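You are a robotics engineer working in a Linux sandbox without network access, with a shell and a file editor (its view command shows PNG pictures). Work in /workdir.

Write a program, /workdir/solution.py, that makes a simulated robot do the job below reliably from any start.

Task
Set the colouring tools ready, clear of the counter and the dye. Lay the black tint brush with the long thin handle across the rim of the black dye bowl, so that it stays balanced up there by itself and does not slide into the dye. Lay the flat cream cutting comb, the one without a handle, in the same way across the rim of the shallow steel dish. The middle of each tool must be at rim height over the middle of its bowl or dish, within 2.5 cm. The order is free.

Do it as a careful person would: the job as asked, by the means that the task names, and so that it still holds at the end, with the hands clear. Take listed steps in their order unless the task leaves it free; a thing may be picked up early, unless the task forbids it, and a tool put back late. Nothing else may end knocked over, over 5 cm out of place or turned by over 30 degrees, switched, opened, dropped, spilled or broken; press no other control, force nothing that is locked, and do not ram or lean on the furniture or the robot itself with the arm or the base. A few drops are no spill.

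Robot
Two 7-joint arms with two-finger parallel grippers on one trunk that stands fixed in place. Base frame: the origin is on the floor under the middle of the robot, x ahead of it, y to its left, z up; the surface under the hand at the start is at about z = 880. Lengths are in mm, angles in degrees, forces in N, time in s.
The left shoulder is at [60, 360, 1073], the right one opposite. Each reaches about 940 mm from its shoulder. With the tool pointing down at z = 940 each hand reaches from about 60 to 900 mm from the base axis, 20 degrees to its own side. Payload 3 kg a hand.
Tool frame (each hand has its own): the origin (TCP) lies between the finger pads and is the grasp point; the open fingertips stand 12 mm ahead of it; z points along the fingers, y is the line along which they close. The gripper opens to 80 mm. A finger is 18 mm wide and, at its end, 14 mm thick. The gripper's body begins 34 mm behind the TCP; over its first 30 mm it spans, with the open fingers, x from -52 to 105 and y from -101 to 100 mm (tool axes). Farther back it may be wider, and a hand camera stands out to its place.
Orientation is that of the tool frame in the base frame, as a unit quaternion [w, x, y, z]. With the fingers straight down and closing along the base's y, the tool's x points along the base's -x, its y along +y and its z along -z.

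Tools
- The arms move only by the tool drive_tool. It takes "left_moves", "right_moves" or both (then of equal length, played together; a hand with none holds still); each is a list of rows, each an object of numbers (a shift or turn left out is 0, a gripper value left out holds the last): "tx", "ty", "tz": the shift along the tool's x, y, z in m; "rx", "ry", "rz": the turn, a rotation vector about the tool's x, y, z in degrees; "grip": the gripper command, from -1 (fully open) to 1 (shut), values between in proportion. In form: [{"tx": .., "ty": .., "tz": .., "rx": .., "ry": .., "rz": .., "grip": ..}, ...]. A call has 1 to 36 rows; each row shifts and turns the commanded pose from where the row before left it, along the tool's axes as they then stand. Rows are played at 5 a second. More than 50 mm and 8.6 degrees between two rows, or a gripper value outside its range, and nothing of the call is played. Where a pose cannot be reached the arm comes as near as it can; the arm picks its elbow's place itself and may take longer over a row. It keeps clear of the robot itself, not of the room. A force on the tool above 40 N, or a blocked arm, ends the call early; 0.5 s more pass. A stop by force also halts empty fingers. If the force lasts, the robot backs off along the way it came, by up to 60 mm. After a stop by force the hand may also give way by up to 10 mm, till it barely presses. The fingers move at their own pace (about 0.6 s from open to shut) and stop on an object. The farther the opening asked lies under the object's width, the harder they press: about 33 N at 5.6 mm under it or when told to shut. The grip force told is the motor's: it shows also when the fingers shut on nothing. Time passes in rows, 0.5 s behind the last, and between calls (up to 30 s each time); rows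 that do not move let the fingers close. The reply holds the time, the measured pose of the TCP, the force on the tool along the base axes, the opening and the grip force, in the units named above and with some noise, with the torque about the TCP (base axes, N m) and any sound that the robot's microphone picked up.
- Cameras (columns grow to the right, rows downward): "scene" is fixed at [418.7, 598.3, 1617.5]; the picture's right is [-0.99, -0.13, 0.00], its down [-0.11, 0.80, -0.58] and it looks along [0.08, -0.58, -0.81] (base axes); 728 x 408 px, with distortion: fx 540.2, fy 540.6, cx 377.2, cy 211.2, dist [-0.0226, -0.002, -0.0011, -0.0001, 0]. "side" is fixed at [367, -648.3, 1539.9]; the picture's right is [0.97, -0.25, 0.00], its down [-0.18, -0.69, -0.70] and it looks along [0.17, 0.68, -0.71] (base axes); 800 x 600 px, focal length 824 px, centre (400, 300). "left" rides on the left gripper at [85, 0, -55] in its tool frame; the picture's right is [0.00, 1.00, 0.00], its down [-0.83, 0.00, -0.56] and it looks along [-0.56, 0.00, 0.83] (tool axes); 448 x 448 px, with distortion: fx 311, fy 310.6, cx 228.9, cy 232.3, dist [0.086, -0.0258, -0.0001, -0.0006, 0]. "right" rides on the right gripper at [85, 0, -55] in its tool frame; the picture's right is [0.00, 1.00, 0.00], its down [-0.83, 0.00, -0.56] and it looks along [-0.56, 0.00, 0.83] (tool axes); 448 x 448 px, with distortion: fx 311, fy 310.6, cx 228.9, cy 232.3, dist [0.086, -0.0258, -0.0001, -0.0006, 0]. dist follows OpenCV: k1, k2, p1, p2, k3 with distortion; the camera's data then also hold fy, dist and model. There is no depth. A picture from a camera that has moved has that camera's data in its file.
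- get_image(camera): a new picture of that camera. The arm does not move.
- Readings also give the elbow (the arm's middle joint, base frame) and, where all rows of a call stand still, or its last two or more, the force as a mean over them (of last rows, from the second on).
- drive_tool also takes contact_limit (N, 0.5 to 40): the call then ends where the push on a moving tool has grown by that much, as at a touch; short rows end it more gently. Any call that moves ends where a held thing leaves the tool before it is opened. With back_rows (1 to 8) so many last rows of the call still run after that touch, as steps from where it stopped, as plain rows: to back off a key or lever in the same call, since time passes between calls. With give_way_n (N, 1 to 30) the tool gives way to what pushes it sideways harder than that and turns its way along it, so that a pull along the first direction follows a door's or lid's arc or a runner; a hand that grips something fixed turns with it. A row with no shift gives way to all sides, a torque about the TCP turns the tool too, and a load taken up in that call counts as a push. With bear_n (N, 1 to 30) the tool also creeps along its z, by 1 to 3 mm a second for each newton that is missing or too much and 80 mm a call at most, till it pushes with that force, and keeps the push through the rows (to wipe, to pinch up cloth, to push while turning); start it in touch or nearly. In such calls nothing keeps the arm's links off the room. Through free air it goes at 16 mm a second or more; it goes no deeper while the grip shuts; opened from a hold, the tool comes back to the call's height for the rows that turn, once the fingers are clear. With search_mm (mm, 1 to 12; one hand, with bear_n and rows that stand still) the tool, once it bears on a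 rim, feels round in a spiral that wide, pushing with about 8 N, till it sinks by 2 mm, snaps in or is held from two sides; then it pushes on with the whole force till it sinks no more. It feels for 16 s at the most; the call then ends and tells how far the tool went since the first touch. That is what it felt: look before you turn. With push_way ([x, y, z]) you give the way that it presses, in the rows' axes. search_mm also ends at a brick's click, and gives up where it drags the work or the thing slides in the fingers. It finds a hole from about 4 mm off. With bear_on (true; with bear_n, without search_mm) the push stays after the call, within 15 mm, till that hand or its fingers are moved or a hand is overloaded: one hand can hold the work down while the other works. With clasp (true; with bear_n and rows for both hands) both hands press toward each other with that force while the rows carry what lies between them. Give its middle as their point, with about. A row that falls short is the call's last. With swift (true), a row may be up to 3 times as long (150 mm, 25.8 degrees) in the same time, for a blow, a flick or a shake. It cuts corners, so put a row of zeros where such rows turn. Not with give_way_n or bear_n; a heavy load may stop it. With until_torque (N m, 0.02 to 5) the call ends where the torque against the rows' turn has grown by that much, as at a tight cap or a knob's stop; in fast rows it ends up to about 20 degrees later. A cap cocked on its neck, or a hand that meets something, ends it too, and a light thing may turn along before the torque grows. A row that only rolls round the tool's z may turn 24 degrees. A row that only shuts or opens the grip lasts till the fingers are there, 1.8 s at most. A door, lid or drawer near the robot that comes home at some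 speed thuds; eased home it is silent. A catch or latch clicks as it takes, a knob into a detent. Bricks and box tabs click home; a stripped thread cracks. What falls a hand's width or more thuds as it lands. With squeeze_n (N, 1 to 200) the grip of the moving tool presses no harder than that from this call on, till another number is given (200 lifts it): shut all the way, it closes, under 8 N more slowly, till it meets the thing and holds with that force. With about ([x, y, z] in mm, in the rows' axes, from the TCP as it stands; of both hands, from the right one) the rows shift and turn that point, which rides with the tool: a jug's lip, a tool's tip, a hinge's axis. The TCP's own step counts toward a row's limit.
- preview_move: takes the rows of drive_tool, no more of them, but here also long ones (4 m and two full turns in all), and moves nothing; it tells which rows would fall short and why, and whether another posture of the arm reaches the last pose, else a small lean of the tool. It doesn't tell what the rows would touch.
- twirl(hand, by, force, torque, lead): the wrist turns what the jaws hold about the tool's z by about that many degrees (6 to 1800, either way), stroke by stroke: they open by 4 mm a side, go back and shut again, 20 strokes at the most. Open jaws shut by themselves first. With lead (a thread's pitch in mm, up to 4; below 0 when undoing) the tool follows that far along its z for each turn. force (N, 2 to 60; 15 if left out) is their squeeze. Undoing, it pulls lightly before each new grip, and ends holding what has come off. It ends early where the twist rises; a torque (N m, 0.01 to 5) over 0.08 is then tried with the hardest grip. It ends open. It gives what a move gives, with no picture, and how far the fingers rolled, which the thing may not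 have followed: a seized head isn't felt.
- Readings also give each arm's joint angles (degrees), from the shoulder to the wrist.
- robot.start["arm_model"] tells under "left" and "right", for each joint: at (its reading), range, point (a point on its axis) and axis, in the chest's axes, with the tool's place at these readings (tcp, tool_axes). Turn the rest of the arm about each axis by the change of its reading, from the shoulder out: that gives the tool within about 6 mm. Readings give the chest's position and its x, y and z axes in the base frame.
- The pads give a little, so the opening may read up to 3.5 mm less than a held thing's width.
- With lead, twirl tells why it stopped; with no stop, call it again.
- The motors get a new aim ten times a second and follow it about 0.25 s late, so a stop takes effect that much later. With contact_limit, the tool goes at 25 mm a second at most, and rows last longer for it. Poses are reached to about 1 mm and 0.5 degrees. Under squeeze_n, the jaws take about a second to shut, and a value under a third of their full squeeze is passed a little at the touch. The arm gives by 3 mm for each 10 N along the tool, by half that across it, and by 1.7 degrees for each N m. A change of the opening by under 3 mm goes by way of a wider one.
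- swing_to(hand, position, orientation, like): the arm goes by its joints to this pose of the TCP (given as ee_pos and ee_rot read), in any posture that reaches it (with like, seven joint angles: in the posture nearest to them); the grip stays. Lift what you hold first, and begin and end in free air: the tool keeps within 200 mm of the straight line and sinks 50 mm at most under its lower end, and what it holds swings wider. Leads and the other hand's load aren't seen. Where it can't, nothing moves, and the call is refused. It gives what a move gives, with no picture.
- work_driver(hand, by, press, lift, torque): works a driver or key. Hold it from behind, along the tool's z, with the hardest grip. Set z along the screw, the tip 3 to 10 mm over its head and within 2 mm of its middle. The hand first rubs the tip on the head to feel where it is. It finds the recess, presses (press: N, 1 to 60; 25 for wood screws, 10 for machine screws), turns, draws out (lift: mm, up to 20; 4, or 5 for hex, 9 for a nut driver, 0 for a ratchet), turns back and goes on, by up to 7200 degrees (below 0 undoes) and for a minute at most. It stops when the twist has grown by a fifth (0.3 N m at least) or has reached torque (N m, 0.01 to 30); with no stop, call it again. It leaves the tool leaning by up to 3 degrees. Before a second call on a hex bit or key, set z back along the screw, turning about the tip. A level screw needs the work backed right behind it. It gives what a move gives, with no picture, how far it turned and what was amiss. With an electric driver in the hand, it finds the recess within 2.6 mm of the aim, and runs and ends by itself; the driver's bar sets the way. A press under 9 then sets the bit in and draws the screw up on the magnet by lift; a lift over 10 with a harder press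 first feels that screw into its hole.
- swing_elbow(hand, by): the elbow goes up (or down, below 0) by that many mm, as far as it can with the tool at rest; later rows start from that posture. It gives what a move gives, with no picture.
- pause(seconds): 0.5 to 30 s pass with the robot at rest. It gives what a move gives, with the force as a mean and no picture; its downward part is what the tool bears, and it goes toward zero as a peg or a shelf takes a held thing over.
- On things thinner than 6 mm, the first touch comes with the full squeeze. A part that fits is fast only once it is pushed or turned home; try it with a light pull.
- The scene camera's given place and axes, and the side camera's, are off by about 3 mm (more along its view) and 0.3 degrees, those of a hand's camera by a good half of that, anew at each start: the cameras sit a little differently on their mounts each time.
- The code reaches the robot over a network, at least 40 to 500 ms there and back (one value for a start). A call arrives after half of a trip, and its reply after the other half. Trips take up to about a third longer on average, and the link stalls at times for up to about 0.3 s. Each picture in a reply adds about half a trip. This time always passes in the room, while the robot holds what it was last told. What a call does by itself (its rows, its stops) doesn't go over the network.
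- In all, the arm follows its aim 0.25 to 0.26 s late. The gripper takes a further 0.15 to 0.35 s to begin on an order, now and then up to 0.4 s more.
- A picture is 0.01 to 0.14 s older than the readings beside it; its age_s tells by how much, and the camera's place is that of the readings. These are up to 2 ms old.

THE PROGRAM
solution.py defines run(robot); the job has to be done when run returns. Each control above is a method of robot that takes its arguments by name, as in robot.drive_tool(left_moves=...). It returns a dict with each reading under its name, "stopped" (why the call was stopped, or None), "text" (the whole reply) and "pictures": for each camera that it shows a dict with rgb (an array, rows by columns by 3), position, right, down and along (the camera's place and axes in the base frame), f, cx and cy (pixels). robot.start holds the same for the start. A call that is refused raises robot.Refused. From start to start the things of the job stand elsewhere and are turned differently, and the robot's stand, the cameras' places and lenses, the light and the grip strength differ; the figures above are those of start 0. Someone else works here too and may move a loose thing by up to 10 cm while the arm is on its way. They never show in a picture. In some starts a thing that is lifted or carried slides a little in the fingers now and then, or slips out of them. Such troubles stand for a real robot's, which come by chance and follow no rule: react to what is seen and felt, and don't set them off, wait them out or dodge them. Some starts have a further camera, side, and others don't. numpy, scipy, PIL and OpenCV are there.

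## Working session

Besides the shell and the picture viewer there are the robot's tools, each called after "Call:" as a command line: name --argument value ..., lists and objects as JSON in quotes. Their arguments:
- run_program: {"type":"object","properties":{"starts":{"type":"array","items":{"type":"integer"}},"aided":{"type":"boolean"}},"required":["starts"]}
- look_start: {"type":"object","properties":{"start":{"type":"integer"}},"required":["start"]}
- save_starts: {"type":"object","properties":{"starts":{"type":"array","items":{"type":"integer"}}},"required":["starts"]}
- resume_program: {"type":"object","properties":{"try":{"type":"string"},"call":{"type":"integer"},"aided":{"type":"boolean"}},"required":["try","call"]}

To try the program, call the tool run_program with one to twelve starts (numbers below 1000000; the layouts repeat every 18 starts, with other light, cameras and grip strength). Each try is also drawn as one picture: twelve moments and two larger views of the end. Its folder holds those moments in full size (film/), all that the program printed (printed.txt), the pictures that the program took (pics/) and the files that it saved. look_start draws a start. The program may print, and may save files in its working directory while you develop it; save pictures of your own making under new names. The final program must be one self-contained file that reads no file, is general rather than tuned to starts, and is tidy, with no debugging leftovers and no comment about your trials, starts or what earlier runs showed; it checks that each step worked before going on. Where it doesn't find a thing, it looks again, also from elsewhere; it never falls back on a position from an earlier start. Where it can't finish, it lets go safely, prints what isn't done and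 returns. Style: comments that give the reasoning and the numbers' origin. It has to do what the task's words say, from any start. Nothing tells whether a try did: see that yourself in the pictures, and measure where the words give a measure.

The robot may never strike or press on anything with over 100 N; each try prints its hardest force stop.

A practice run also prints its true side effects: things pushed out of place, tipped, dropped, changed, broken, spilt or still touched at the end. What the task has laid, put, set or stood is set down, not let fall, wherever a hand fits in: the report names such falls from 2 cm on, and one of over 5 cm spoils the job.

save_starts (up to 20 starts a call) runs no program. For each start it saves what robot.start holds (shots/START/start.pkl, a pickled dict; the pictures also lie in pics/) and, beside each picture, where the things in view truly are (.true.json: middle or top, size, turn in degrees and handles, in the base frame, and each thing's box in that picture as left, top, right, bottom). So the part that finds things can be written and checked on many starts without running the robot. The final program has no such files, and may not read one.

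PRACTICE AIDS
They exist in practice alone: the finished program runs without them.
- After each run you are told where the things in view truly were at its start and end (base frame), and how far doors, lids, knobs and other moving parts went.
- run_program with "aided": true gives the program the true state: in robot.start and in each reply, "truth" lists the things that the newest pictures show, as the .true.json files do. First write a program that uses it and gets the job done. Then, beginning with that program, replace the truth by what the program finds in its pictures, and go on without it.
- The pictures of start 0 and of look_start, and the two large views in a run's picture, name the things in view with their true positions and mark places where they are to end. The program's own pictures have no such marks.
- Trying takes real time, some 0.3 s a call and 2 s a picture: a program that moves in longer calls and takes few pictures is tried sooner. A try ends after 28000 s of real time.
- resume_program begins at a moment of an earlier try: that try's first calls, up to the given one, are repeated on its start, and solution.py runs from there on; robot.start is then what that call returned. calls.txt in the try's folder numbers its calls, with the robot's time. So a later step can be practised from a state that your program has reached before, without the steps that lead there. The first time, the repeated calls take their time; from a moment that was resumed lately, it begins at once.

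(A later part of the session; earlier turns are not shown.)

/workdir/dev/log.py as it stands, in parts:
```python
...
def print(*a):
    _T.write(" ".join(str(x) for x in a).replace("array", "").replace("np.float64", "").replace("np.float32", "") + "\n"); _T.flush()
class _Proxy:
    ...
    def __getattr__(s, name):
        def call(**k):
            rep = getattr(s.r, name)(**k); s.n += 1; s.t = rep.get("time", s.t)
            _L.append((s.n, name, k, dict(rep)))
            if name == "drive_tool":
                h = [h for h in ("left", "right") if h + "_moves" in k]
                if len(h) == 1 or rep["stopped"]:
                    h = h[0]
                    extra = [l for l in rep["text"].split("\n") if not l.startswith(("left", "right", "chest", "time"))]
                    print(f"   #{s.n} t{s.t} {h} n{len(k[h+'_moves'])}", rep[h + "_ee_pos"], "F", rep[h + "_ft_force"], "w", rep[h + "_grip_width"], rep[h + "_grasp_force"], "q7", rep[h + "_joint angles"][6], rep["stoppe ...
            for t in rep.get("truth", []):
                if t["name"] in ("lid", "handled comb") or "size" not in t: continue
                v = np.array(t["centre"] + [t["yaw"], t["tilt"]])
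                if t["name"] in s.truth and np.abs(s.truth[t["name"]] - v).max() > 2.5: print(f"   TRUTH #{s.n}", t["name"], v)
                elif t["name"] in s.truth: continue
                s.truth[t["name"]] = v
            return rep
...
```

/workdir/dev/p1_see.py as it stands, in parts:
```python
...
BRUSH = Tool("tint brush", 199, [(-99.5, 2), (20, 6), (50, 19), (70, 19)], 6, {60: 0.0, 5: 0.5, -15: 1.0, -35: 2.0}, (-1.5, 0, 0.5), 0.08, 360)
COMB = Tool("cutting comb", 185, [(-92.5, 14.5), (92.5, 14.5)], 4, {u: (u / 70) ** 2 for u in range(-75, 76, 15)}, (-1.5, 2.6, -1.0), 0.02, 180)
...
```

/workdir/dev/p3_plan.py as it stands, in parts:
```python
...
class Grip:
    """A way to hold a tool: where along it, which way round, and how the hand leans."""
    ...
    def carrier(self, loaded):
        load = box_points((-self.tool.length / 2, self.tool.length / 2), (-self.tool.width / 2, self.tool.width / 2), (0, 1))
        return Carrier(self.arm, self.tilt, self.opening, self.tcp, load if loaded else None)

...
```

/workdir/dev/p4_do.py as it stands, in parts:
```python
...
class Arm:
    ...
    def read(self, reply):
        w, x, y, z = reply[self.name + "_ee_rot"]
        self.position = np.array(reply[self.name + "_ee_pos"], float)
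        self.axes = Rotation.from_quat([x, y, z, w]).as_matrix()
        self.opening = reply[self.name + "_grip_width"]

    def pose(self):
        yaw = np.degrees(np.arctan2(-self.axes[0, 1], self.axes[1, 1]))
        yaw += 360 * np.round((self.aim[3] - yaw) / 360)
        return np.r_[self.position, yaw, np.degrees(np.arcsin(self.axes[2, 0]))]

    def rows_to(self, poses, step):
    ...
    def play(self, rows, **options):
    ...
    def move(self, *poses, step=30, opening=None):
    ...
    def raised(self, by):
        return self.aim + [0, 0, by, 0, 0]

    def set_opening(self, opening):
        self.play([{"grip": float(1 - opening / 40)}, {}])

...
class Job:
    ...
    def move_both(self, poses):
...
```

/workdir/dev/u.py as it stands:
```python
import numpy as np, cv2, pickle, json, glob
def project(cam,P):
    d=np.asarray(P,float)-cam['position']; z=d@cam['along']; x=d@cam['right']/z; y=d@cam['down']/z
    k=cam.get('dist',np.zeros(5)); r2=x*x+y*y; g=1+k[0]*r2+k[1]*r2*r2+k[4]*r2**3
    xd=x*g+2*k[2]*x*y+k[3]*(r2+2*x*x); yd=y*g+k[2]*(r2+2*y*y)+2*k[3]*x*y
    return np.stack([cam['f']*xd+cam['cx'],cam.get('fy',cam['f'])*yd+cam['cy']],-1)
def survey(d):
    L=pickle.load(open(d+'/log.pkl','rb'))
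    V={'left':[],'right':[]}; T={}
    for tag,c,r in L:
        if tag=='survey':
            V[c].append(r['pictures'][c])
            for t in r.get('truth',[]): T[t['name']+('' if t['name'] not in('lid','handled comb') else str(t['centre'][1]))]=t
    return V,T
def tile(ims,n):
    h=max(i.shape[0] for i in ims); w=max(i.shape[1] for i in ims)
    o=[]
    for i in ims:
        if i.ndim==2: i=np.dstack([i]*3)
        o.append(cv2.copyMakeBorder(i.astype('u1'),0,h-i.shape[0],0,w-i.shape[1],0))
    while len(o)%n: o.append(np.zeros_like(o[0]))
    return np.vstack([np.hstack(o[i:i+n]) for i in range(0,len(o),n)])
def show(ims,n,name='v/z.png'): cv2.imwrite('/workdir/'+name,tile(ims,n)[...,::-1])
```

Call:
run_program --starts '[18,25]' --aided true

```text
start 18: the program crashed; ended at 286 s after 175 calls; force stops 2, the hardest at 40 N; side effects: none; picture: runs/004_start18/film.png
truly, at the start (base frame, mm): tint brush middle [550.0, -230.0, 884.0], turned -90.0 degrees; tint bowl middle [680.0, -180.0, 908.0], turned -90.0 degrees; cutting comb middle [530.0, 256.0, 882.0], turned -78.0 degrees; coin dish middle [694.0, 4.0, 895.0], turned -93.0 degrees; pomade lid middle [729.0, 235.0, 1071.0], turned -90.0 degrees; pomade tin middle [729.0, 235.0, 1057.0], turned -90.0 degrees; tin lid middle [735.0, 244.0, 1037.0], turned -122.0 degrees; alum stick middle [758.0, 288.0, 1056.0], turned -90.0 degrees; lid middle [715.0, 154.0, 1004.0], turned -124.0 degrees; lid middle [728.0, 386.0, 1010.0], turned -119.0 degrees; milk powder tin middle [735.0, 244.0, 959.0], turned -122.0 degrees; lotion bottle middle [715.0, 154.0, 944.0], turned -124.0 degrees; clipper oil bottle middle [728.0, 386.0, 949.0], turned -119.0 degrees; handled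 comb middle [817.0, 293.0, 987.0], turned -30.0 degrees; power strip switch middle [429.0, -317.0, 849.0], turned to 14.0 degrees (shut -14.0, open 14.0); handled comb middle [840.0, 314.0, 1003.0], turned -33.0 degrees
truly, at the end (base frame, mm): tint brush middle [679.0, -186.0, 940.0], turned -86.0 degrees; tint bowl middle [680.0, -180.0, 908.0], turned -90.0 degrees; cutting comb middle [695.0, 3.0, 913.0], turned 11.0 degrees; coin dish middle [694.0, 4.0, 895.0], turned -93.0 degrees; lid middle [728.0, 386.0, 1010.0], turned -119.0 degrees; black hair clipper switch middle [540.0, 534.0, 920.0], slid to -0.0 (shut 0.0, open 9.0); black hair clipper taper lever middle [581.0, 464.0, 907.0], turned to -0.0 degrees (shut 0.0, open 50.0); pomade lid middle [729.0, 235.0, 1071.0], turned -90.0 degrees; black hair clipper middle [550.0, 482.0, 900.0], turned -170.0 degrees; alum stick middle [758.0, 288.0, 1056.0], turned -90.0 degrees; pomade tin middle [729.0, 235.0, 1057.0], turned -90.0 degrees; tin lid middle [735.0, 244.0, 1037.0], turned -122.0 degrees; clipper oil bottle middle [728.0, 386.0, 949.0], turned -119.0 degrees; power adapter middle [409.0, -414.0, 848.0], turned -90.0 degrees; lamp plug middle [413.0, -468.0, 850.0], turned -90.0 degrees; power strip switch middle [429.0, -317.0, 849.0], turned to 14.0 degrees (shut -14.0, open 14.0)
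truly, parts that move: power strip switch turns from -14 (shut) to 14 (open) degrees: 14 at the start, 14 to 14 on the way, 14 at the end; hair spray can button slides from 0 (shut) to 3 (open) mm: -0 at the start, -0 to -0 on the way, -0 at the end; black hair clipper taper lever turns from 0 (shut) to 50 (open) degrees: -0 at the start, -0 to -0 on the way, -0 at the end; orange hair clip jaw turns from 0 (shut) to 30 (open) degrees: -0 at the start, -0 to -0 on the way, -0 at the end; black hair clipper switch slides from 0 (shut) to 9 (open) mm: -0 at the start, -0 to -0 on the way, -0 at the end; shallow plywood drawer slides from 0 (shut) to 260 (open) mm: 0 at the start, 0 to 0 on the way, 0 at the end
Traceback (most recent call last):
  File "solution.py", line 685, in run
    try: _run(_Proxy(robot))
         ~~~~^^^^^^^^^^^^^^^
  File "solution.py", line 654, in run
    Job(robot).run()
    ~~~~~~~~~~~~~~^^
  File "solution.py", line 650, in run
    self.transfer(*todo[0])
    ~~~~~~~~~~~~~^^^^^^^^^^
  File "solution.py", line 633, in transfer
    raise Setback(f"no clear grip on the {tool.name}")
<run_path>.Setback: no clear grip on the tint brush

start 25: the program crashed; ended at 313 s after 170 calls; force stops 2, the hardest at 40 N; side effects: none; picture: runs/004_start25/film.png
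truly, at the start (base frame, mm): tint brush middle [600.0, -180.0, 884.0], turned -90.0 degrees; tint bowl middle [730.0, -130.0, 908.0], turned -90.0 degrees; cutting comb middle [634.0, 260.0, 882.0], turned -78.0 degrees; coin dish middle [816.0, 47.0, 895.0], turned 92.0 degrees; lid middle [765.0, 204.0, 1004.0], turned -124.0 degrees; pomade lid middle [779.0, 285.0, 1071.0], turned -90.0 degrees; pomade tin middle [779.0, 285.0, 1057.0], turned -90.0 degrees; orange hair clip jaw middle [589.0, 102.0, 892.0], turned to -0.0 degrees (shut 0.0, open 30.0); tin lid middle [785.0, 294.0, 1037.0], turned -122.0 degrees; hair clip middle [590.0, 100.0, 881.0], turned -65.0 degrees; lotion bottle middle [765.0, 204.0, 944.0], turned -124.0 degrees; power strip switch middle [479.0, -267.0, 849.0], turned to 14.0 degrees (shut -14.0, open 14.0); alum stick middle [808.0, 338.0, 1056.0], turned -90.0 degrees; milk powder tin middle [785.0, 294.0, 959.0], turned -122.0 degrees; phone charger middle [456.0, -307.0, 838.0], turned -90.0 degrees; hair spray can button middle [882.0, 167.0, 1149.0], slid to -0.0 (shut 0.0, open 3.0)
truly, at the end (base frame, mm): tint brush middle [731.0, -136.0, 940.0], turned -89.0 degrees; tint bowl middle [730.0, -130.0, 908.0], turned -90.0 degrees; cutting comb middle [786.0, 47.0, 913.0], turned 18.0 degrees; coin dish middle [816.0, 47.0, 895.0], turned 92.0 degrees; pomade lid middle [779.0, 285.0, 1071.0], turned -90.0 degrees; black hair clipper taper lever middle [631.0, 514.0, 907.0], turned to -0.0 degrees (shut 0.0, open 50.0); black hair clipper middle [600.0, 532.0, 900.0], turned -170.0 degrees; pomade tin middle [779.0, 285.0, 1057.0], turned -90.0 degrees; lid middle [778.0, 436.0, 1010.0], turned -119.0 degrees; black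 hair clipper switch middle [591.0, 584.0, 920.0], slid to -0.0 (shut 0.0, open 9.0); lamp plug middle [463.0, -418.0, 850.0], turned -90.0 degrees; power adapter middle [458.0, -364.0, 848.0], turned -90.0 degrees; tin lid middle [785.0, 294.0, 1037.0], turned -122.0 degrees; alum stick middle [808.0, 338.0, 1056.0], turned -90.0 degrees; phone charger middle [456.0, -307.0, 838.0], turned -90.0 degrees; power strip switch middle [479.0, -267.0, 849.0], turned to 14.0 degrees (shut -14.0, open 14.0)
truly, parts that move: orange hair clip jaw turns from 0 (shut) to 30 (open) degrees: -0 at the start, -0 to -0 on the way, -0 at the end; power strip switch turns from -14 (shut) to 14 (open) degrees: 14 at the start, 14 to 14 on the way, 14 at the end; hair spray can button slides from 0 (shut) to 3 (open) mm: -0 at the start, -0 to -0 on the way, -0 at the end; black hair clipper taper lever turns from 0 (shut) to 50 (open) degrees: -0 at the start, -0 to -0 on the way, -0 at the end; black hair clipper switch slides from 0 (shut) to 9 (open) mm: -0 at the start, -0 to -0 on the way, -0 at the end
Traceback (most recent call last):
  File "solution.py", line 685, in run
    try: _run(_Proxy(robot))
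         ~~~~^^^^^^^^^^^^^^^
  File "solution.py", line 654, in run
    Job(robot).run()
    ~~~~~~~~~~~~~~^^
  File "solution.py", line 650, in run
    self.transfer(*todo[0])
    ~~~~~~~~~~~~~^^^^^^^^^^
  File "solution.py", line 633, in transfer
    raise Setback(f"no clear grip on the {tool.name}")
<run_path>.Setback: no clear grip on the cutting comb
```

```bash
cd /workdir
cut -c1-260 runs/004_start18/log.txt | grep -v '^  File\|^    [a-z~ ]*[\^~(]' | head -90
```

```text
survey dye bowl [(([ 682., -182.,  936.]), (0.0), (0.54)), (([704., 247., 936.]), (0.0), (0.16)), (([ 760., -388.,  936.]), (0.0), (0.16))]
survey steel dish [(([696.,   4., 911.]), (0.0), (0.36)), (([716., 247., 911.]), (0.0), (0.16))]
survey tint brush [(([ 551., -231.,  880.]), (270.0), (0.79)), (([ 666., -181.,  936.]), (19.0), (0.25))]
survey cutting comb [(([530., 255., 880.]), (102.0), (0.73)), (([ 473., -407.,  880.]), (90.5), (0.44)), (([ 475., -375.,  880.]), (89.5), (0.44))]
plan 0.7 left 30 180 0 [530.  255.3 880.  -78. ] [696.   4. 911.  10.]
   #21 t40.6 left n2 [479.3, 400.1, 1209.5] F [-0.9, -0.2, -0.1] w 53.0 0.1 q7 -3.2  
   #22 t44.1 left n14 [523.0, 283.5, 1000.6] F [-0.9, 0.3, 0.5] w 53.0 0.1 q7 -67.7  
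   #23 t45.1 left n1 [523.0, 283.5, 1000.7] F [0.5, -0.3, 0.0] w 53.0 0.1 q7 -67.6  
look 110 [528.7 255.3 880. ] 102.0 0.72
   #25 t46.8 left n3 [520.3, 283.0, 936.9] F [0.5, 0.2, 0.1] w 53.0 0.1 q7 -68.3  
look 45 [527.4 261.9 880. ] 102.0 0.68
   #27 t48.4 left n2 [519.5, 290.8, 904.9] F [-0.1, 1.1, 1.7] w 53.0 0.0 q7 -70.0  
look 14 [528.1 256.5 880. ] 102.0 0.78
   #29 t49.9 left n1 [520.7, 285.8, 897.5] F [-0.5, -0.5, 0.1] w 53.0 0.0 q7 -69.5  
   #30 t51.9 left n9 [521.3, 286.2, 892.4] F [-0.6, -0.4, 0.5] w 53.0 0.0 q7 -69.8 stopped in row 6 (left hand): the force on the tool changed by as much as was asked; the commanded pose now lies on the row's line, as far along as the tool got ["stopped in row
touch stopped in row 6 (left hand): the force on the tool changed by as much as was asked; the commanded pose now lies on the row's line, as far along as the tool got 880.4
   #31 t53.6 left n6 [521.6, 286.2, 892.6] F [0.4, 0.3, -0.9] w 44.7 0.1 q7 -69.7 stopped in row 4 (left hand): the force on the tool passed its limit at 40 N (the readings are from after the stop); the commanded pose is now the measured one ['stops so far: 1,
shut 44.7 880.6
the fingers did not close on the cutting comb
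   #32 t55.1 left n2 [521.7, 286.2, 892.5] F [-0.2, -0.1, 0.3] w 52.7 0.1 q7 -69.7  ['stops so far: 1, the hardest at 40 N']
   #33 t56.5 left n3 [523.1, 286.2, 971.0] F [0.9, -0.8, 0.4] w 52.7 0.0 q7 -68.2  ['stops so far: 1, the hardest at 40 N']
   #34 t59.8 left n13 [480.1, 399.8, 1209.4] F [0.5, -1.3, -0.4] w 52.7 0.1 q7 -3.7  ['stops so far: 1, the hardest at 40 N']
survey dye bowl [(([ 681., -183.,  936.]), (0.0), (0.54)), (([704., 247., 936.]), (0.0), (0.16)), (([ 760., -389.,  936.]), (0.0), (0.15))]
survey steel dish [(([696.,   4., 911.]), (0.0), (0.35)), (([715., 242., 911.]), (0.0), (0.16))]
survey tint brush [(([ 551., -231.,  880.]), (270.0), (0.78)), (([ 671., -190.,  936.]), (38.0), (0.25))]
survey cutting comb [(([528., 255., 880.]), (102.0), (0.75)), (([ 474., -376.,  880.]), (89.5), (0.45)), (([ 473., -407.,  880.]), (90.5), (0.44))]
plan 0.7 left 30 180 0 [528.  254.7 880.  -78. ] [696.   4. 911.  10.]
   #55 t100.5 left n2 [480.7, 399.5, 1209.2] F [-0.6, -0.3, -0.4] w 52.7 0.1 q7 -2.7  ['stops so far: 1, the hardest at 40 N']
   #56 t104.1 left n14 [521.0, 283.9, 1001.8] F [-1.1, 0.8, 0.8] w 52.7 0.0 q7 -67.4  ['stops so far: 1, the hardest at 40 N']
   #57 t105.0 left n1 [520.9, 283.6, 1001.7] F [-0.8, -0.5, 1.0] w 52.7 0.0 q7 -67.3  ['stops so far: 1, the hardest at 40 N']
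look 110 [526.  258.1 880. ] 102.0 0.71
   #59 t106.7 left n3 [519.5, 287.3, 936.7] F [0.5, -0.4, 0.9] w 52.7 0.0 q7 -68.6  ['stops so far: 1, the hardest at 40 N']
look 45 [525.3 262.2 880. ] 102.0 0.69
   #61 t108.3 left n2 [518.6, 291.8, 905.9] F [0.2, 0.4, -0.3] w 52.7 0.0 q7 -69.9  ['stops so far: 1, the hardest at 40 N']
look 14 [526.6 255.5 880. ] 102.0 0.78
   #63 t109.8 left n1 [519.8, 285.8, 898.5] F [0.3, 0.8, 0.2] w 52.7 0.1 q7 -69.4  ['stops so far: 1, the hardest at 40 N']
   #64 t112.0 left n9 [520.8, 285.1, 892.3] F [-0.6, -0.5, -0.1] w 52.7 0.1 q7 -69.6 stopped in row 7 (left hand): the force on the tool changed by as much as was asked; the commanded pose now lies on the row's line, as far along as the tool got ['stops so far
touch stopped in row 7 (left hand): the force on the tool changed by as much as was asked; the commanded pose now lies on the row's line, as far along as the tool got 880.3
   #65 t113.7 left n6 [520.3, 285.6, 892.4] F [-0.2, 0.6, 1.9] w 49.6 0.2 q7 -69.6 stopped in row 4 (left hand): the force on the tool passed its limit at 40 N (the readings are from after the stop); the commanded pose is now the measured one ['stops so far: 2
   TRUTH #65 cutting comb [527. 255. 882. -78.   0.]
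shut 49.6 880.4
the fingers did not close on the cutting comb
   #66 t114.8 left n2 [520.2, 285.5, 892.2] F [-1.0, -0.2, 0.8] w 52.9 0.0 q7 -69.6  ['stops so far: 2, the hardest at 40 N']
   #67 t116.1 left n3 [518.6, 286.8, 969.4] F [0.6, -0.2, 0.4] w 52.9 0.1 q7 -67.9  ['stops so far: 2, the hardest at 40 N']
   #68 t119.4 left n13 [480.2, 399.2, 1209.2] F [-0.7, -0.4, -0.8] w 52.9 0.1 q7 -2.9  ['stops so far: 2, the hardest at 40 N']
survey dye bowl [(([ 682., -182.,  936.]), (0.0), (0.53)), (([704., 247., 936.]), (0.0), (0.16)), (([ 761., -388.,  936.]), (0.0), (0.16))]
survey steel dish [(([696.,   4., 911.]), (0.0), (0.34)), (([716., 247., 911.]), (0.0), (0.17)), (([ 787., -402.,  911.]), (0.0), (0.15))]
survey tint brush [(([ 551., -231.,  880.]), (270.0), (0.78)), (([576., 482., 880.]), (285.0), (0.4)), (([ 671., -189.,  936.]), (34.0), (0.25))]
survey cutting comb [(([527., 254., 880.]), (102.5), (0.73)), (([ 473., -407.,  880.]), (90.5), (0.47)), (([ 473., -375.,  880.]), (90.5), (0.45))]
plan 0.7 left 30 180 0 [526.7 254.  880.  -77.5] [696.   4. 911.  10.]
   #89 t160.2 left n2 [479.3, 399.3, 1211.6] F [-0.3, -0.6, 0.2] w 52.9 0.1 q7 -2.6  ['stops so far: 2, the hardest at 40 N']
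   #90 t163.5 left n13 [518.1, 282.9, 1002.1] F [-0.4, -1.1, 0.3] w 52.9 0.1 q7 -66.4  ['stops so far: 2, the hardest at 40 N']
   #91 t164.4 left n1 [518.1, 282.6, 1001.9] F [0.3, -0.6, 0.0] w 52.9 0.0 q7 -66.2  ['stops so far: 2, the hardest at 40 N']
look 110 [525.4 254.6 880. ] 102.5 0.75
   #93 t166.2 left n3 [518.3, 284.0, 937.3] F [0.5, 0.6, 0.0] w 52.9 0.1 q7 -67.4  ['stops so far: 2, the hardest at 40 N']
look 45 [524.1 261.9 880. ] 102.5 0.69
   #95 t167.8 left n2 [516.0, 291.2, 907.6] F [-0.3, 0.7, -0.8] w 52.9 0.0 q7 -68.9  ['stops so far: 2, the hardest at 40 N']
look 14 [525.4 255.2 880. ] 102.5 0.78
   #97 t169.2 left n1 [516.6, 283.1, 899.7] F [0.2, 0.1, 0.9] w 52.9 0.1 q7 -68.1  ['stops so far: 2, the hardest at 40 N']
   #98 t171.3 left n9 [517.9, 284.3, 892.5] F [0.1, 0.3, 0.9] w 52.9 0.2 q7 -68.6 stopped in row 7 (left hand): the force on the tool changed by as much as was asked; the commanded pose now lies on the row's line, as far along as the tool got ['stops so far: 2
touch stopped in row 7 (left hand): the force on the tool changed by as much as was asked; the commanded pose now lies on the row's line, as far along as the tool got 880.5
   #99 t173.8 left n6 [517.8, 284.1, 892.3] F [-1.1, -0.9, 4.0] w 27.7 29.7 q7 -68.6  ['stops so far: 2, the hardest at 40 N']
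shut 27.7 880.3
   #100 t175.5 left n2 [518.7, 283.8, 906.4] F [-0.5, -0.3, -0.2] w 27.7 30.0 q7 -68.7  ['stops so far: 2, the hardest at 40 N']
   TRUTH #100 cutting comb [526. 254. 896. -77.   0.]
   #102 t180.9 left n22 [664.7, -2.0, 942.2] F [-0.2, -0.1, -0.2] w 27.7 29.9 q7 39.0  ['stops so far: 2, the hardest at 40 N']
   TRUTH #102 cutting comb [695.   3. 932.  10.   0.]
vessel [691.4   0.  911. ] 0.33 27.7
   #104 t182.4 left n2 [664.6, -1.4, 927.4] F [0.5, 0.4, -0.7] w 27.7 30.2 q7 39.4  ['stops so far: 2, the hardest at 40 N']
   TRUTH #104 cutting comb [695.   4. 917.  11.   0.]
   #106 t186.0 left n11 [665.1, -2.5, 923.1] F [-0.4, -0.1, 0.5] w 27.7 29.8 q7 39.5 stopped in row 11 (left hand): the force on the tool changed by as much as was asked; the commanded pose now lies on the row's line, as far along as the tool got ['stops so fa
   TRUTH #106 cutting comb [695.   3. 913.  11.   0.]
lowered stopped in row 11 (left hand): the force on the tool changed by as much as was asked; the commanded pose now lies on the row's line, as far along as the tool got 910.8000000000001
   #108 t187.7 left n2 [665.1, -2.5, 923.1] F [0.3, 0.1, -0.3] w 43.0 0.1 q7 39.5  ['stops so far: 2, the hardest at 40 N']
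   #109 t189.4 left n5 [665.2, -2.4, 971.8] F [0.0, 0.8, -1.3] w 43.0 0.2 q7 39.7  ['stops so far: 2, the hardest at 40 N']
   #111 t194.8 left n19 [482.4, 401.2, 1210.6] F [-0.4, -0.1, -0.6] w 43.0 0.0 q7 2.5  ['stops so far: 2, the hardest at 40 N']
survey dye bowl [(([ 682., -182.,  936.]), (0.0), (0.54)), (([704., 247., 936.]), (0.0), (0.16))]
survey steel dish [(([691.,   5., 911.]), (0.0), (0.23))]
survey tint brush [(([ 551., -231.,  880.]), (270.0), (0.79)), (([ 671., -190.,  936.]), (31.5), (0.25))]
survey cutting comb [(([ 473., -407.,  880.]), (90.5), (0.45)), (([ 473., -376.,  880.]), (90.5), (0.44)), (([477., 320., 880.]), (90.0), (0.4))]
plan 1.1 right 60 180 0 [ 551.3 -231.3  880.    90. ] [ 682. -182.  936.   90.]
   #132 t234.0 right n2 [479.5, -402.4, 1210.3] F [-0.1, -0.5, 0.2] w 62.0 0.0 q7 -6.4  ['stops so far: 2, the hardest at 40 N']
   #133 t237.9 right n16 [551.6, -295.7, 1002.3] F [0.6, 0.9, -0.3] w 62.0 0.0 q7 -82.1  ['stops so far: 2, the hardest at 40 N']
   #134 t238.8 right n1 [552.0, -292.2, 1002.1] F [0.2, -0.2, -0.1] w 62.0 0.1 q7 -82.1  ['stops so far: 2, the hardest at 40 N']
   #135 t239.7 right n1 [551.6, -291.5, 1002.4] F [-0.1, 0.7, 0.4] w 62.0 0.1 q7 -82.0  ['stops so far: 2, the hardest at 40 N']
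look 110 [ 553.9 -228.6  880. ] 269.5 0.78
   #137 t241.4 right n3 [553.9, -289.0, 937.5] F [0.2, 0.2, 0.5] w 62.0 0.1 q7 -81.3  ['stops so far: 2, the hardest at 40 N']
look 45 [ 553.8 -227.2  880. ] 269.5 0.65
   #139 t243.0 right n2 [553.7, -286.4, 906.6] F [0.0, 0.4, 0.0] w 62.0 0.1 q7 -80.9  ['stops so far: 2, the hardest at 40 N']
look 14 [ 557.8 -226.5  880. ] 266.5 0.62
```

```bash
cd /workdir
f(){ sed -e "s/\['stops so far.*//; s/\[\"stopped in.*//; s/: the force on the tool changed.*got/ TOUCH/; s/: the force on the tool passed.*one/ 40N/" $1 | grep -v '^  File\|^    [a-z~ ]*[\^~(]' | cut -c1-190; }
f runs/004_start18/log.txt | sed -n '91,112p'; echo ======; f runs/004_start25/log.txt | grep -v '^   #.* n[0-9]* .*q7 [-0-9.]*  *$' | grep -v "survey dye\|survey tint" | head -70
```

```text
   #141 t244.4 right n1 [554.4, -286.2, 899.4] F [-0.5, 0.0, 0.2] w 62.0 0.1 q7 -77.7  
   #142 t246.5 right n9 [555.6, -285.8, 892.3] F [-0.7, -0.4, 0.6] w 62.0 0.1 q7 -77.7 stopped in row 7 (right hand) TOUCH 
touch stopped in row 7 (right hand) TOUCH 880.3
   #143 t248.8 right n6 [554.4, -285.9, 892.3] F [-1.3, -1.1, 2.3] w 38.0 30.4 q7 -77.6  
   TRUTH #143 tint brush [ 554. -230.  884.  -89.    0.]
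shut 38.0 880.3
   #144 t249.9 right n2 [554.5, -287.0, 906.7] F [-0.5, -0.4, -0.6] w 38.0 30.2 q7 -77.8  
   TRUTH #144 tint brush [ 554. -231.  898.  -90.    0.]
   #146 t253.2 right n11 [680.6, -241.3, 967.1] F [0.8, 0.1, -0.1] w 38.0 30.2 q7 -78.8  
   TRUTH #146 tint brush [ 677. -185.  959.  -86.    0.]
vessel [ 668.  -156.7  936. ] 0.19 38.0
   #148 t254.6 right n2 [681.4, -241.5, 952.1] F [0.2, 0.0, 0.3] w 38.0 30.5 q7 -78.7  
   TRUTH #148 tint brush [ 678. -185.  944.  -86.    0.]
   #150 t257.9 right n11 [682.6, -242.6, 947.9] F [-0.1, -0.3, 0.6] w 38.0 29.5 q7 -78.8 stopped in row 11 (right hand) TOUCH 
   TRUTH #150 tint brush [ 679. -186.  940.  -86.    0.]
lowered stopped in row 11 (right hand) TOUCH 935.6
   #152 t259.8 right n2 [682.6, -242.6, 947.9] F [-0.5, 0.1, 0.5] w 51.9 0.0 q7 -78.8  
   #153 t261.5 right n5 [682.4, -241.4, 997.5] F [-0.4, 0.0, -0.5] w 51.9 0.1 q7 -78.8  
   #155 t265.5 right n15 [478.6, -397.3, 1210.2] F [1.3, 0.1, -0.9] w 51.9 0.2 q7 -3.7  
survey dye bowl [(([ 681., -182.,  936.]), (0.0), (0.48)), (([704., 247., 936.]), (0.0), (0.16))]
survey steel dish [(([697.,   5., 911.]), (0.0), (0.23))]
survey tint brush [(([ 455., -375.,  880.]), (92.0), (0.4)), (([576., 482., 880.]), (285.0), (0.4)), (([ 686., -191.,  936.]), (269.0), (0.36))]
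======
survey steel dish [(([815.,  46., 911.]), (0.0), (0.44))]
survey cutting comb [(([631., 259., 880.]), (102.0), (0.77)), (([ 523., -325.,  880.]), (90.5), (0.49)), (([ 523., -350.,  880.]), (90.5), (0.39))]
plan 7.8 left 75 0 20 [631.3 259.3 880.  102. ] [ 814.6   46.   911.  -160. ]
look 110 [634.6 260.  880. ] 102.0 0.88
look 45 [633.9 260.  880. ] 101.5 0.87
look 14 [633.9 260.7 880. ] 102.0 0.82
   #30 t58.0 left n9 [616.7, 337.8, 894.6] F [0.6, -0.7, 0.3] w 53.1 0.0 q7 74.6 stopped in row 7 (left hand) TOUCH 
touch stopped in row 7 (left hand) TOUCH 880.2455072606381
shut 27.9 880.2455072606381
   TRUTH #32 cutting comb [635. 261. 896. -78.   0.]
   TRUTH #34 cutting comb [581.  53. 928. 131.   2.]
   #35 t76.0 left n22 [732.0, 19.0, 942.7] F [1.1, 0.0, -0.7] w 0.0 23.6 q7 -105.7 stopped in row 22 (left hand): the held thing left the tool; the commanded pose is now the measured one ['s
   TRUTH #35 cutting comb [786.  47. 913.  18.   0.]
the left arm was stopped: stopped in row 22 (left hand): the held thing left the tool; the commanded pose is now the measured one
survey steel dish [(([815.,  46., 911.]), (0.0), (0.3)), (([763., 296., 911.]), (0.0), (0.21))]
survey cutting comb [(([ 523., -325.,  880.]), (90.5), (0.5)), (([783.,  46., 911.]), (18.5), (0.45))]
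plan 9.7 right -75 0 -10 [ 523.3 -325.3  880.    90.5] [814.7  46.  911.   75. ]
look 110 [ 526.6 -324.6  880. ] 89.5 0.53
look 45 [ 527.9 -323.9  880. ] 89.5 0.56
look 14 [ 527.9 -325.3  880. ] 89.5 0.55
   #69 t143.9 right n9 [529.5, -403.4, 893.5] F [0.3, -0.1, 0.4] w 52.5 0.1 q7 -112.9 stopped in row 8 (right hand) TOUCH 
touch stopped in row 8 (right hand) TOUCH 880.1194733648512
shut 0.0 880.2194733648512
the fingers did not close on the cutting comb
   #71 t147.8 right n2 [529.8, -403.7, 893.6] F [0.3, 0.4, 0.2] w 15.3 0.1 q7 -112.7 stopped in row 1 (right hand) 40N 
survey steel dish [(([815.,  46., 911.]), (0.0), (0.29)), (([763., 293., 911.]), (0.0), (0.2))]
survey cutting comb [(([ 523., -325.,  880.]), (90.5), (0.48)), (([783.,  46., 911.]), (18.0), (0.42))]
plan 7.3 right -75 0 -10 [ 523.3 -324.7  880.    90.5] [814.6  46.  911.   70. ]
look 110 [ 527.3 -324.   880. ] 89.5 0.54
look 45 [ 528.  -325.3  880. ] 89.5 0.56
look 14 [ 528.  -324.6  880. ] 89.5 0.54
   #103 t209.0 right n9 [528.3, -403.2, 893.8] F [-0.6, 0.3, -0.6] w 52.5 0.0 q7 -112.7 stopped in row 7 (right hand) TOUCH 
touch stopped in row 7 (right hand) TOUCH 880.4194733648511
   #104 t210.8 right n6 [528.3, -402.8, 893.6] F [0.2, 0.7, 0.0] w 47.0 0.1 q7 -112.7 stopped in row 4 (right hand) 40N 
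shut 47.0 880.2194733648512
the fingers did not close on the cutting comb
survey steel dish [(([815.,  46., 911.]), (0.0), (0.28)), (([763., 296., 911.]), (0.0), (0.2))]
survey cutting comb [(([ 523., -325.,  880.]), (90.5), (0.48))]
plan 1.8 right 60 180 0 [ 601.3 -182.7  880.    90.5] [ 731.3 -132.   936.    90. ]
look 110 [ 603.9 -179.3  880. ] 269.5 0.78
look 45 [ 603.8 -177.9  880. ] 269.0 0.66
look 14 [ 607.1 -177.8  880. ] 266.5 0.62
   #137 t271.0 right n9 [604.3, -237.9, 892.2] F [0.3, 0.2, 0.4] w 61.6 0.1 q7 -72.4 stopped in row 8 (right hand) TOUCH 
touch stopped in row 8 (right hand) TOUCH 880.2
   TRUTH #138 tint brush [ 607. -181.  884.  -93.    0.]
shut 37.1 880.2
   TRUTH #139 tint brush [ 606. -181.  899.  -93.    0.]
   TRUTH #141 tint brush [ 730. -135.  959.  -89.    0.]
vessel [ 743.9 -110.   936. ] 0.18 37.1
   TRUTH #143 tint brush [ 731. -134.  945.  -89.    0.]
   TRUTH #145 tint brush [ 731. -136.  940.  -89.    0.]
lowered None 936.0
survey steel dish [(([815.,  46., 911.]), (0.0), (0.29)), (([763., 296., 911.]), (0.0), (0.2))]
survey cutting comb [(([ 523., -325.,  880.]), (90.5), (0.48)), (([783.,  46., 911.]), (18.0), (0.42))]
Traceback (most recent call last):
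<run_path>.Setback: no clear grip on the cutting comb

real time 325.38811779022217
```

```bash
cd /workdir
cat >> dev/u.py <<'E'
def calls(d): return pickle.load(open(d+'/log.pkl','rb'))[1]
def pic(L,n):
    e=[e for e in L if e[0]==n][0]; return e[3]['pictures'][e[2]['camera']]
E
python3 -c "
import sys; sys.path.insert(0,'dev')
from u import *
L=calls('runs/004_start18'); ims=[]
for n in (92,96,101,103,110,123,136,140,145,147,154,167):
    im=pic(L,n)['rgb'].copy(); cv2.putText(im,str(n),(5,25),0,.8,(255,255,0),2); ims.append(cv2.resize(im,(380,380)))
show(ims,4)"
```

```text
(no output)
```

View /workdir/v/z.png

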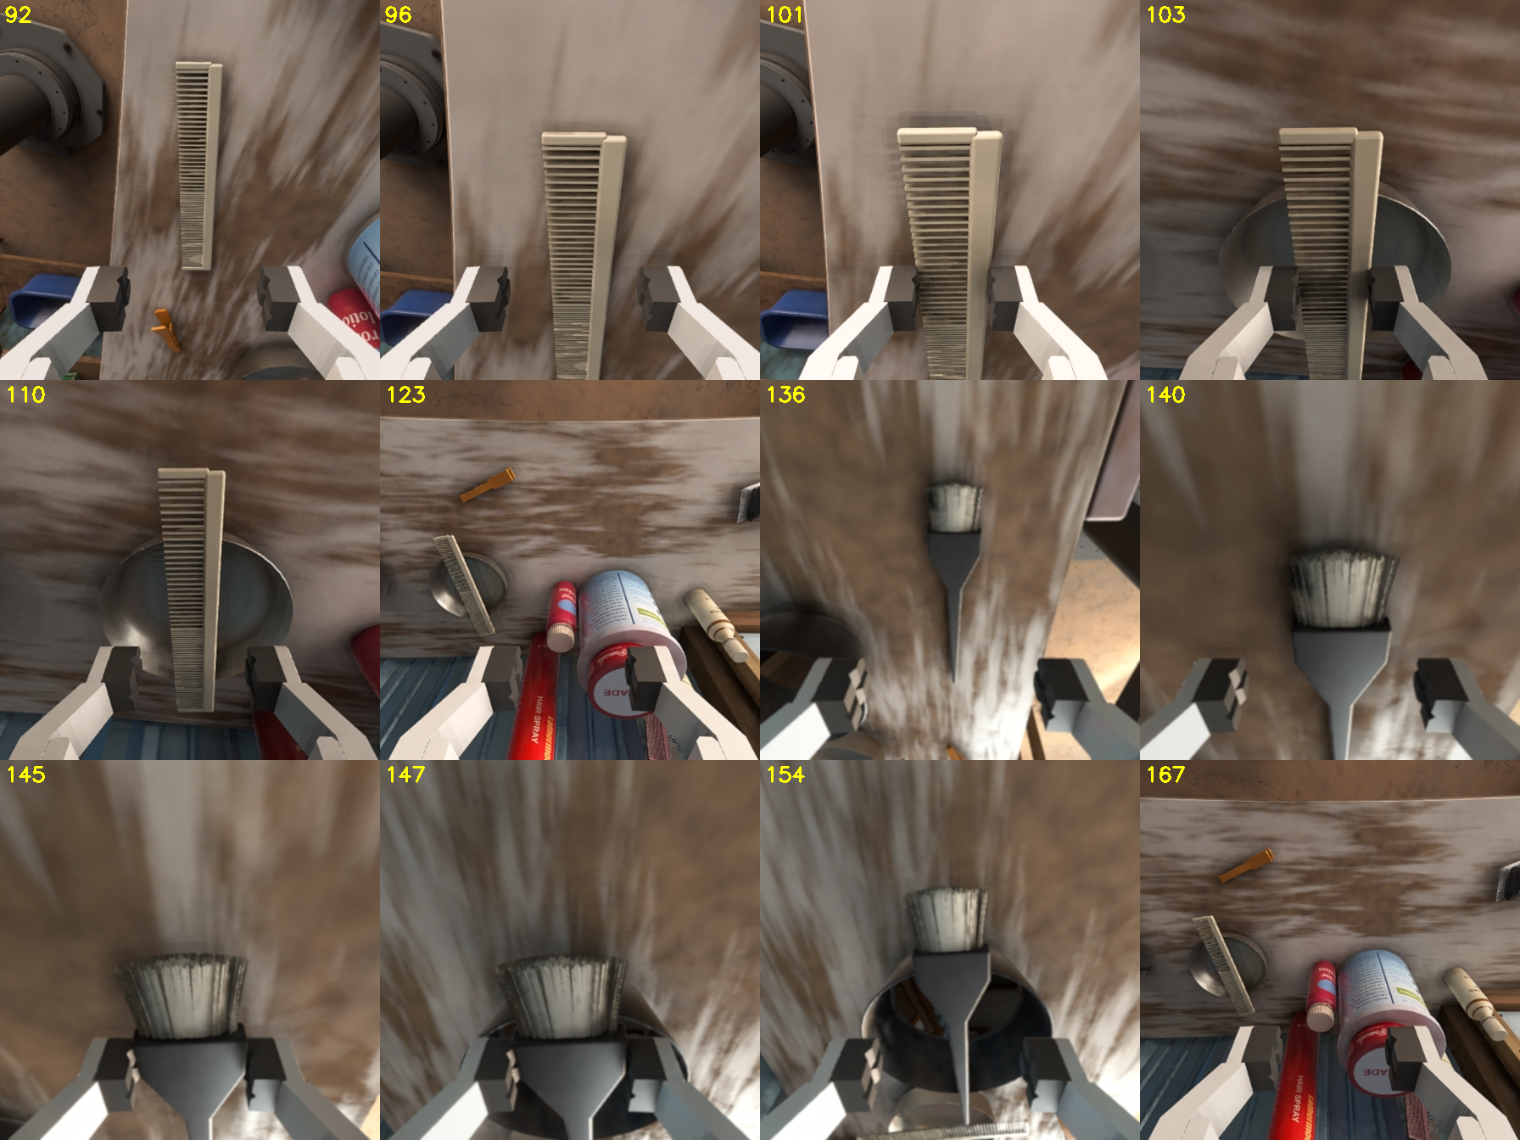

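```bash
cd /workdir
python3 - <<'E'
s=open('/workdir/dev/log.py').read()
s=s.replace('''rep["stopped"] or "", extra or "")''','''(rep["stopped"] or "").split("; the comm")[0].replace("the force on the tool changed by as much as was asked", "TOUCH")[:90], extra or "")''')
s=s.replace('("left", "right", "chest", "time")','("left", "right", "chest", "time", "stop")')
open('/workdir/dev/log.py','w').write(s)
E
cat > dev/x1.py <<'E'
def run(robot):
    job=Job(robot); L,R=job.arms
    job.move_both([np.r_[a.aim[:2],1210,0,0] for a in job.arms]); job.move_both([(480,300,1210,0,0),(480,-400,1210,0,0)])
    def truth(arm,name):
        r=robot.get_image(camera=arm.name); return [t for t in r['truth'] if t['name']==name][0]
    for tool,name,arm,tests in ((COMB,'cutting comb',L,[(0,180,0,.6),(-75,180,0,.6),(-75,180,0,1.3),(-75,180,10,.6),(-75,180,20,.6),(-75,180,-10,.6),(-40,180,20,.6),(0,180,-20,.6)]),(BRUSH,'tint brush',R,[(60,180,0,.6),(60,180,0,2),(60,180,10,.6)])):
        for site,flip,tilt,gap in tests:
            t=truth(arm,name); g=Grip(arm,tool,site,flip,tilt); c=g.carrier(False)
            st=np.array([*t['centre'][:2],880,(t['yaw']+flip)-(180 if tool is COMB else 0)],float)
            if tool is COMB: g=Grip(arm,tool,-site,0,tilt); c=g.carrier(False)
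            print('TEST',name,site,tilt,gap)
            try:
                arm.move(c.pose(st+[0,0,60,0]),opening=g.opening); arm.move(c.pose(st+[0,0,6,0]),step=15)
                arm.play(arm.rows_to([c.pose(st-[0,0,6,0])],1.5),contact_limit=4); arm.aim=arm.pose(); z0=arm.position[2]
                for k in range(4):
                    d=z0+gap-arm.position[2]
                    if abs(d)<.25: break
                    arm.play(arm.rows_to([arm.raised(d)],2))
                print('gap',round(arm.position[2]-z0,1),k)
                arm.play([{'grip':1},{}])
                arm.move(arm.raised(18),step=8); a=truth(arm,name); p=arm.aim.copy()
                arm.move(p+[0,-60,0,40,0],p,p+[0,-60,0,40,0],p,p+[0,-60,0,40,0],p,step=20); b=truth(arm,name)
                robot.pause(seconds=10); e=truth(arm,name)
                print('RESULT',site,tilt,gap,[(x['centre'],x['yaw'],x['tilt']) for x in (t,a,b,e)],arm.opening)
                arm.move(arm.raised(-16),step=8)
            except Setback as s: print('RESULT',site,tilt,gap,'fail',s)
            arm.set_opening(g.opening); arm.move(arm.raised(100))
E
cat dev/p1_see.py dev/p2_room.py dev/p3_plan.py dev/p4_do.py dev/x1.py dev/log.py > solution.py
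```

```text
(no output)
```

Call:
run_program --starts '[18]' --aided true

```text
start 18: the program ran to its end; ended at 415 s after 200 calls; force stops 0; side effects: tint brush lies in tint bowl, not on its rim; picture: runs/005_start18/film.png
truly, at the start (base frame, mm): tint brush middle [550.0, -230.0, 884.0], turned -90.0 degrees; tint bowl middle [680.0, -180.0, 908.0], turned -90.0 degrees; cutting comb middle [530.0, 256.0, 882.0], turned -78.0 degrees; coin dish middle [694.0, 4.0, 895.0], turned -93.0 degrees; pomade lid middle [729.0, 235.0, 1071.0], turned -90.0 degrees; pomade tin middle [729.0, 235.0, 1057.0], turned -90.0 degrees; tin lid middle [735.0, 244.0, 1037.0], turned -122.0 degrees; alum stick middle [758.0, 288.0, 1056.0], turned -90.0 degrees; lid middle [715.0, 154.0, 1004.0], turned -124.0 degrees; lid middle [728.0, 386.0, 1010.0], turned -119.0 degrees; milk powder tin middle [735.0, 244.0, 959.0], turned -122.0 degrees; lotion bottle middle [715.0, 154.0, 944.0], turned -124.0 degrees; clipper oil bottle middle [728.0, 386.0, 949.0], turned -119.0 degrees; handled comb middle [817.0, 293.0, 987.0], turned -30.0 degrees; power strip switch middle [429.0, -317.0, 849.0], turned to 14.0 degrees (shut -14.0, open 14.0); handled comb middle [840.0, 314.0, 1003.0], turned -33.0 degrees
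truly, at the end (base frame, mm): tint brush middle [550.0, -230.0, 884.0], turned -91.0 degrees; tint bowl middle [680.0, -180.0, 908.0], turned -90.0 degrees; cutting comb middle [551.0, 174.0, 882.0], turned -74.0 degrees; coin dish middle [694.0, 4.0, 895.0], turned -93.0 degrees; lid middle [715.0, 154.0, 1004.0], turned -124.0 degrees; orange hair clip jaw middle [529.0, 37.0, 892.0], turned to -0.0 degrees (shut 0.0, open 30.0); lotion bottle middle [715.0, 154.0, 944.0], turned -124.0 degrees; hair clip middle [531.0, 36.0, 881.0], turned -44.0 degrees; power strip switch middle [429.0, -317.0, 849.0], turned to 14.0 degrees (shut -14.0, open 14.0); pomade tin middle [729.0, 235.0, 1057.0], turned -90.0 degrees; tin lid middle [735.0, 244.0, 1037.0], turned -122.0 degrees; pomade lid middle [729.0, 235.0, 1071.0], turned -90.0 degrees; milk powder tin middle [735.0, 244.0, 959.0], turned -122.0 degrees; phone charger middle [406.0, -357.0, 838.0], turned -90.0 degrees; power adapter middle [409.0, -414.0, 848.0], turned -90.0 degrees; alum stick middle [758.0, 288.0, 1056.0], turned -90.0 degrees
truly, parts that move: power strip switch turns from -14 (shut) to 14 (open) degrees: 14 at the start, 14 to 14 on the way, 14 at the end; hair spray can button slides from 0 (shut) to 3 (open) mm: -0 at the start, -0 to -0 on the way, -0 at the end; black hair clipper taper lever turns from 0 (shut) to 50 (open) degrees: -0 at the start, -0 to -0 on the way, -0 at the end; orange hair clip jaw turns from 0 (shut) to 30 (open) degrees: -0 at the start, -0 to 30 on the way, -0 at the end; shallow plywood drawer slides from 0 (shut) to 260 (open) mm: 0 at the start, 0 to 0 on the way, 0 at the end
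```

```bash
cd /workdir; d=$(ls -d runs/*/ | tail -1); grep 'RESULT\|^gap\|40 N' $d/log.txt | cut -c1-220; grep -A12 'TEST' $d/log.txt | grep -v TRUTH | head -24 | cut -c1-150
```

```text
gap 0.8 3
RESULT 0 0 0.6 [([530.0, 256.0, 882.0], -78.0, 0), ([548.0, 172.0, 900.0], -78.0, 0), ([547.0, 173.0, 900.0], -78.0, 0), ([547.0, 173.0, 900.0], -78.0, 0)] 28.0
gap 0.5 1
RESULT -75 0 0.6 [([547.0, 173.0, 882.0], -78.0, 0), ([552.0, 175.0, 882.0], -74.0, 0), ([552.0, 175.0, 882.0], -74.0, 0), ([552.0, 175.0, 882.0], -74.0, 0)] 0.0
gap 1.0 3
RESULT -75 0 1.3 [([552.0, 175.0, 882.0], -74.0, 0), ([552.0, 175.0, 899.0], -74.0, 0), ([551.0, 175.0, 900.0], -74.0, 0), ([551.0, 175.0, 900.0], -74.0, 0)] 28.0
gap 0.0 3
RESULT -75 10 0.6 [([552.0, 175.0, 882.0], -74.0, 0), ([552.0, 175.0, 900.0], -74.0, 0), ([551.0, 175.0, 900.0], -74.0, 0), ([552.0, 175.0, 900.0], -74.0, 0)] 27.8
gap 0.8 2
RESULT -75 20 0.6 [([552.0, 175.0, 882.0], -74.0, 0), ([552.0, 175.0, 899.0], -74.0, 0), ([553.0, 174.0, 900.0], -74.0, 0), ([553.0, 174.0, 900.0], -74.0, 0)] 27.7
gap 0.2 3
RESULT -75 -10 0.6 [([552.0, 174.0, 882.0], -74.0, 0), ([552.0, 175.0, 900.0], -74.0, 0), ([551.0, 174.0, 900.0], -73.0, 0), ([552.0, 174.0, 900.0], -74.0, 0)] 27.8
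gap 0.0 3
RESULT -40 20 0.6 [([552.0, 174.0, 882.0], -74.0, 0), ([552.0, 174.0, 901.0], -74.0, 0), ([551.0, 174.0, 901.0], -74.0, 0), ([551.0, 174.0, 901.0], -74.0, 0)] 27.8
gap 0.9 3
RESULT 0 -20 0.6 [([551.0, 174.0, 882.0], -74.0, 0), ([551.0, 175.0, 900.0], -74.0, 0), ([551.0, 175.0, 900.0], -74.0, 0), ([551.0, 175.0, 900.0], -74.0, 0)] 27.7
gap 0.3 3
RESULT 60 0 0.6 [([550.0, -230.0, 884.0], -90.0, 0), ([549.0, -230.0, 901.0], -90.0, 0), ([549.0, -229.0, 902.0], -90.0, 0), ([549.0, -229.0, 902.0], -91.0, 0)] 37.0
gap 2.1 1
RESULT 60 0 2 [([550.0, -230.0, 884.0], -91.0, 0), ([550.0, -230.0, 902.0], -90.0, 0), ([549.0, -231.0, 901.0], -90.0, 0), ([550.0, -231.0, 901.0], -91.0, 0)] 37.0
gap 0.8 1
RESULT 60 10 0.6 [([550.0, -231.0, 884.0], -91.0, 0), ([549.0, -230.0, 901.0], -91.0, 0), ([548.0, -230.0, 901.0], -91.0, 0), ([549.0, -230.0, 901.0], -91.0, 0)] 37.3
TEST cutting comb 0 0 0.6
   #4 t7.0 left n14 [530.3, 255.5, 953.6] F [0.2, -0.1, -1.0] w 52.7 0.1 q7 -65.3  
   #5 t8.5 left n4 [530.2, 255.6, 899.0] F [0.1, 0.1, -0.5] w 52.7 0.1 q7 -65.8  
   #6 t10.6 left n8 [530.0, 255.5, 892.2] F [0.2, 0.3, 0.4] w 52.7 0.0 q7 -65.8 stopped in row 7 (left hand): TOUCH 
   #7 t11.5 left n1 [530.1, 255.6, 892.2] F [-1.2, -0.5, -0.1] w 52.7 0.1 q7 -65.8  
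   #8 t12.4 left n1 [529.9, 255.6, 893.1] F [1.0, 0.6, 0.5] w 52.7 0.0 q7 -65.8  
   #9 t13.3 left n1 [529.9, 255.6, 893.1] F [0.1, 0.5, 0.3] w 52.7 0.0 q7 -65.8  
   #10 t14.2 left n1 [530.1, 256.6, 893.0] F [-0.3, -0.4, -0.1] w 52.7 0.0 q7 -65.9  
gap 0.8 3
   #11 t15.7 left n2 [530.3, 256.1, 892.9] F [-0.5, 0.6, -1.1] w 28.0 30.5 q7 -65.8  
   #12 t17.0 left n3 [530.4, 255.2, 911.2] F [-0.3, 0.8, -0.1] w 28.0 29.9 q7 -65.6  
--
TEST cutting comb -75 0 0.6
   #23 t45.1 left n6 [562.0, 100.2, 953.0] F [0.4, -0.7, 0.1] w 53.0 0.0 q7 -49.3  
   #24 t46.6 left n4 [561.9, 99.6, 900.2] F [1.4, -0.3, 2.1] w 53.0 0.2 q7 -49.5  ['heard: thud']
   #25 t48.0 left n9 [562.2, 99.1, 900.0] F [1.3, -0.6, 1.7] w 52.8 0.1 q7 -49.5 stopped in row 3 (left hand): TOUCH 
   #26 t48.9 left n1 [561.7, 99.9, 900.5] F [1.2, -0.3, 1.7] w 52.8 0.1 q7 -49.5  
gap 0.5 1
   #27 t50.6 left n2 [561.4, 100.0, 900.6] F [0.8, -0.3, 1.6] w 0.0 21.0 q7 -49.4  
   #28 t51.9 left n3 [561.8, 100.7, 917.4] F [-0.9, 0.1, -1.1] w 0.0 21.8 q7 -49.5  
   #30 t60.2 left n36 [562.3, 49.1, 918.3] F [0.3, 0.1, -0.4] w 0.0 21.5 q7 -11.0  
   #31 t62.2 left n6 [561.9, 100.6, 918.2] F [-0.2, 0.5, 0.2] w 0.0 21.4 q7 -48.9  
--
TEST cutting comb -75 0 1.3
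```

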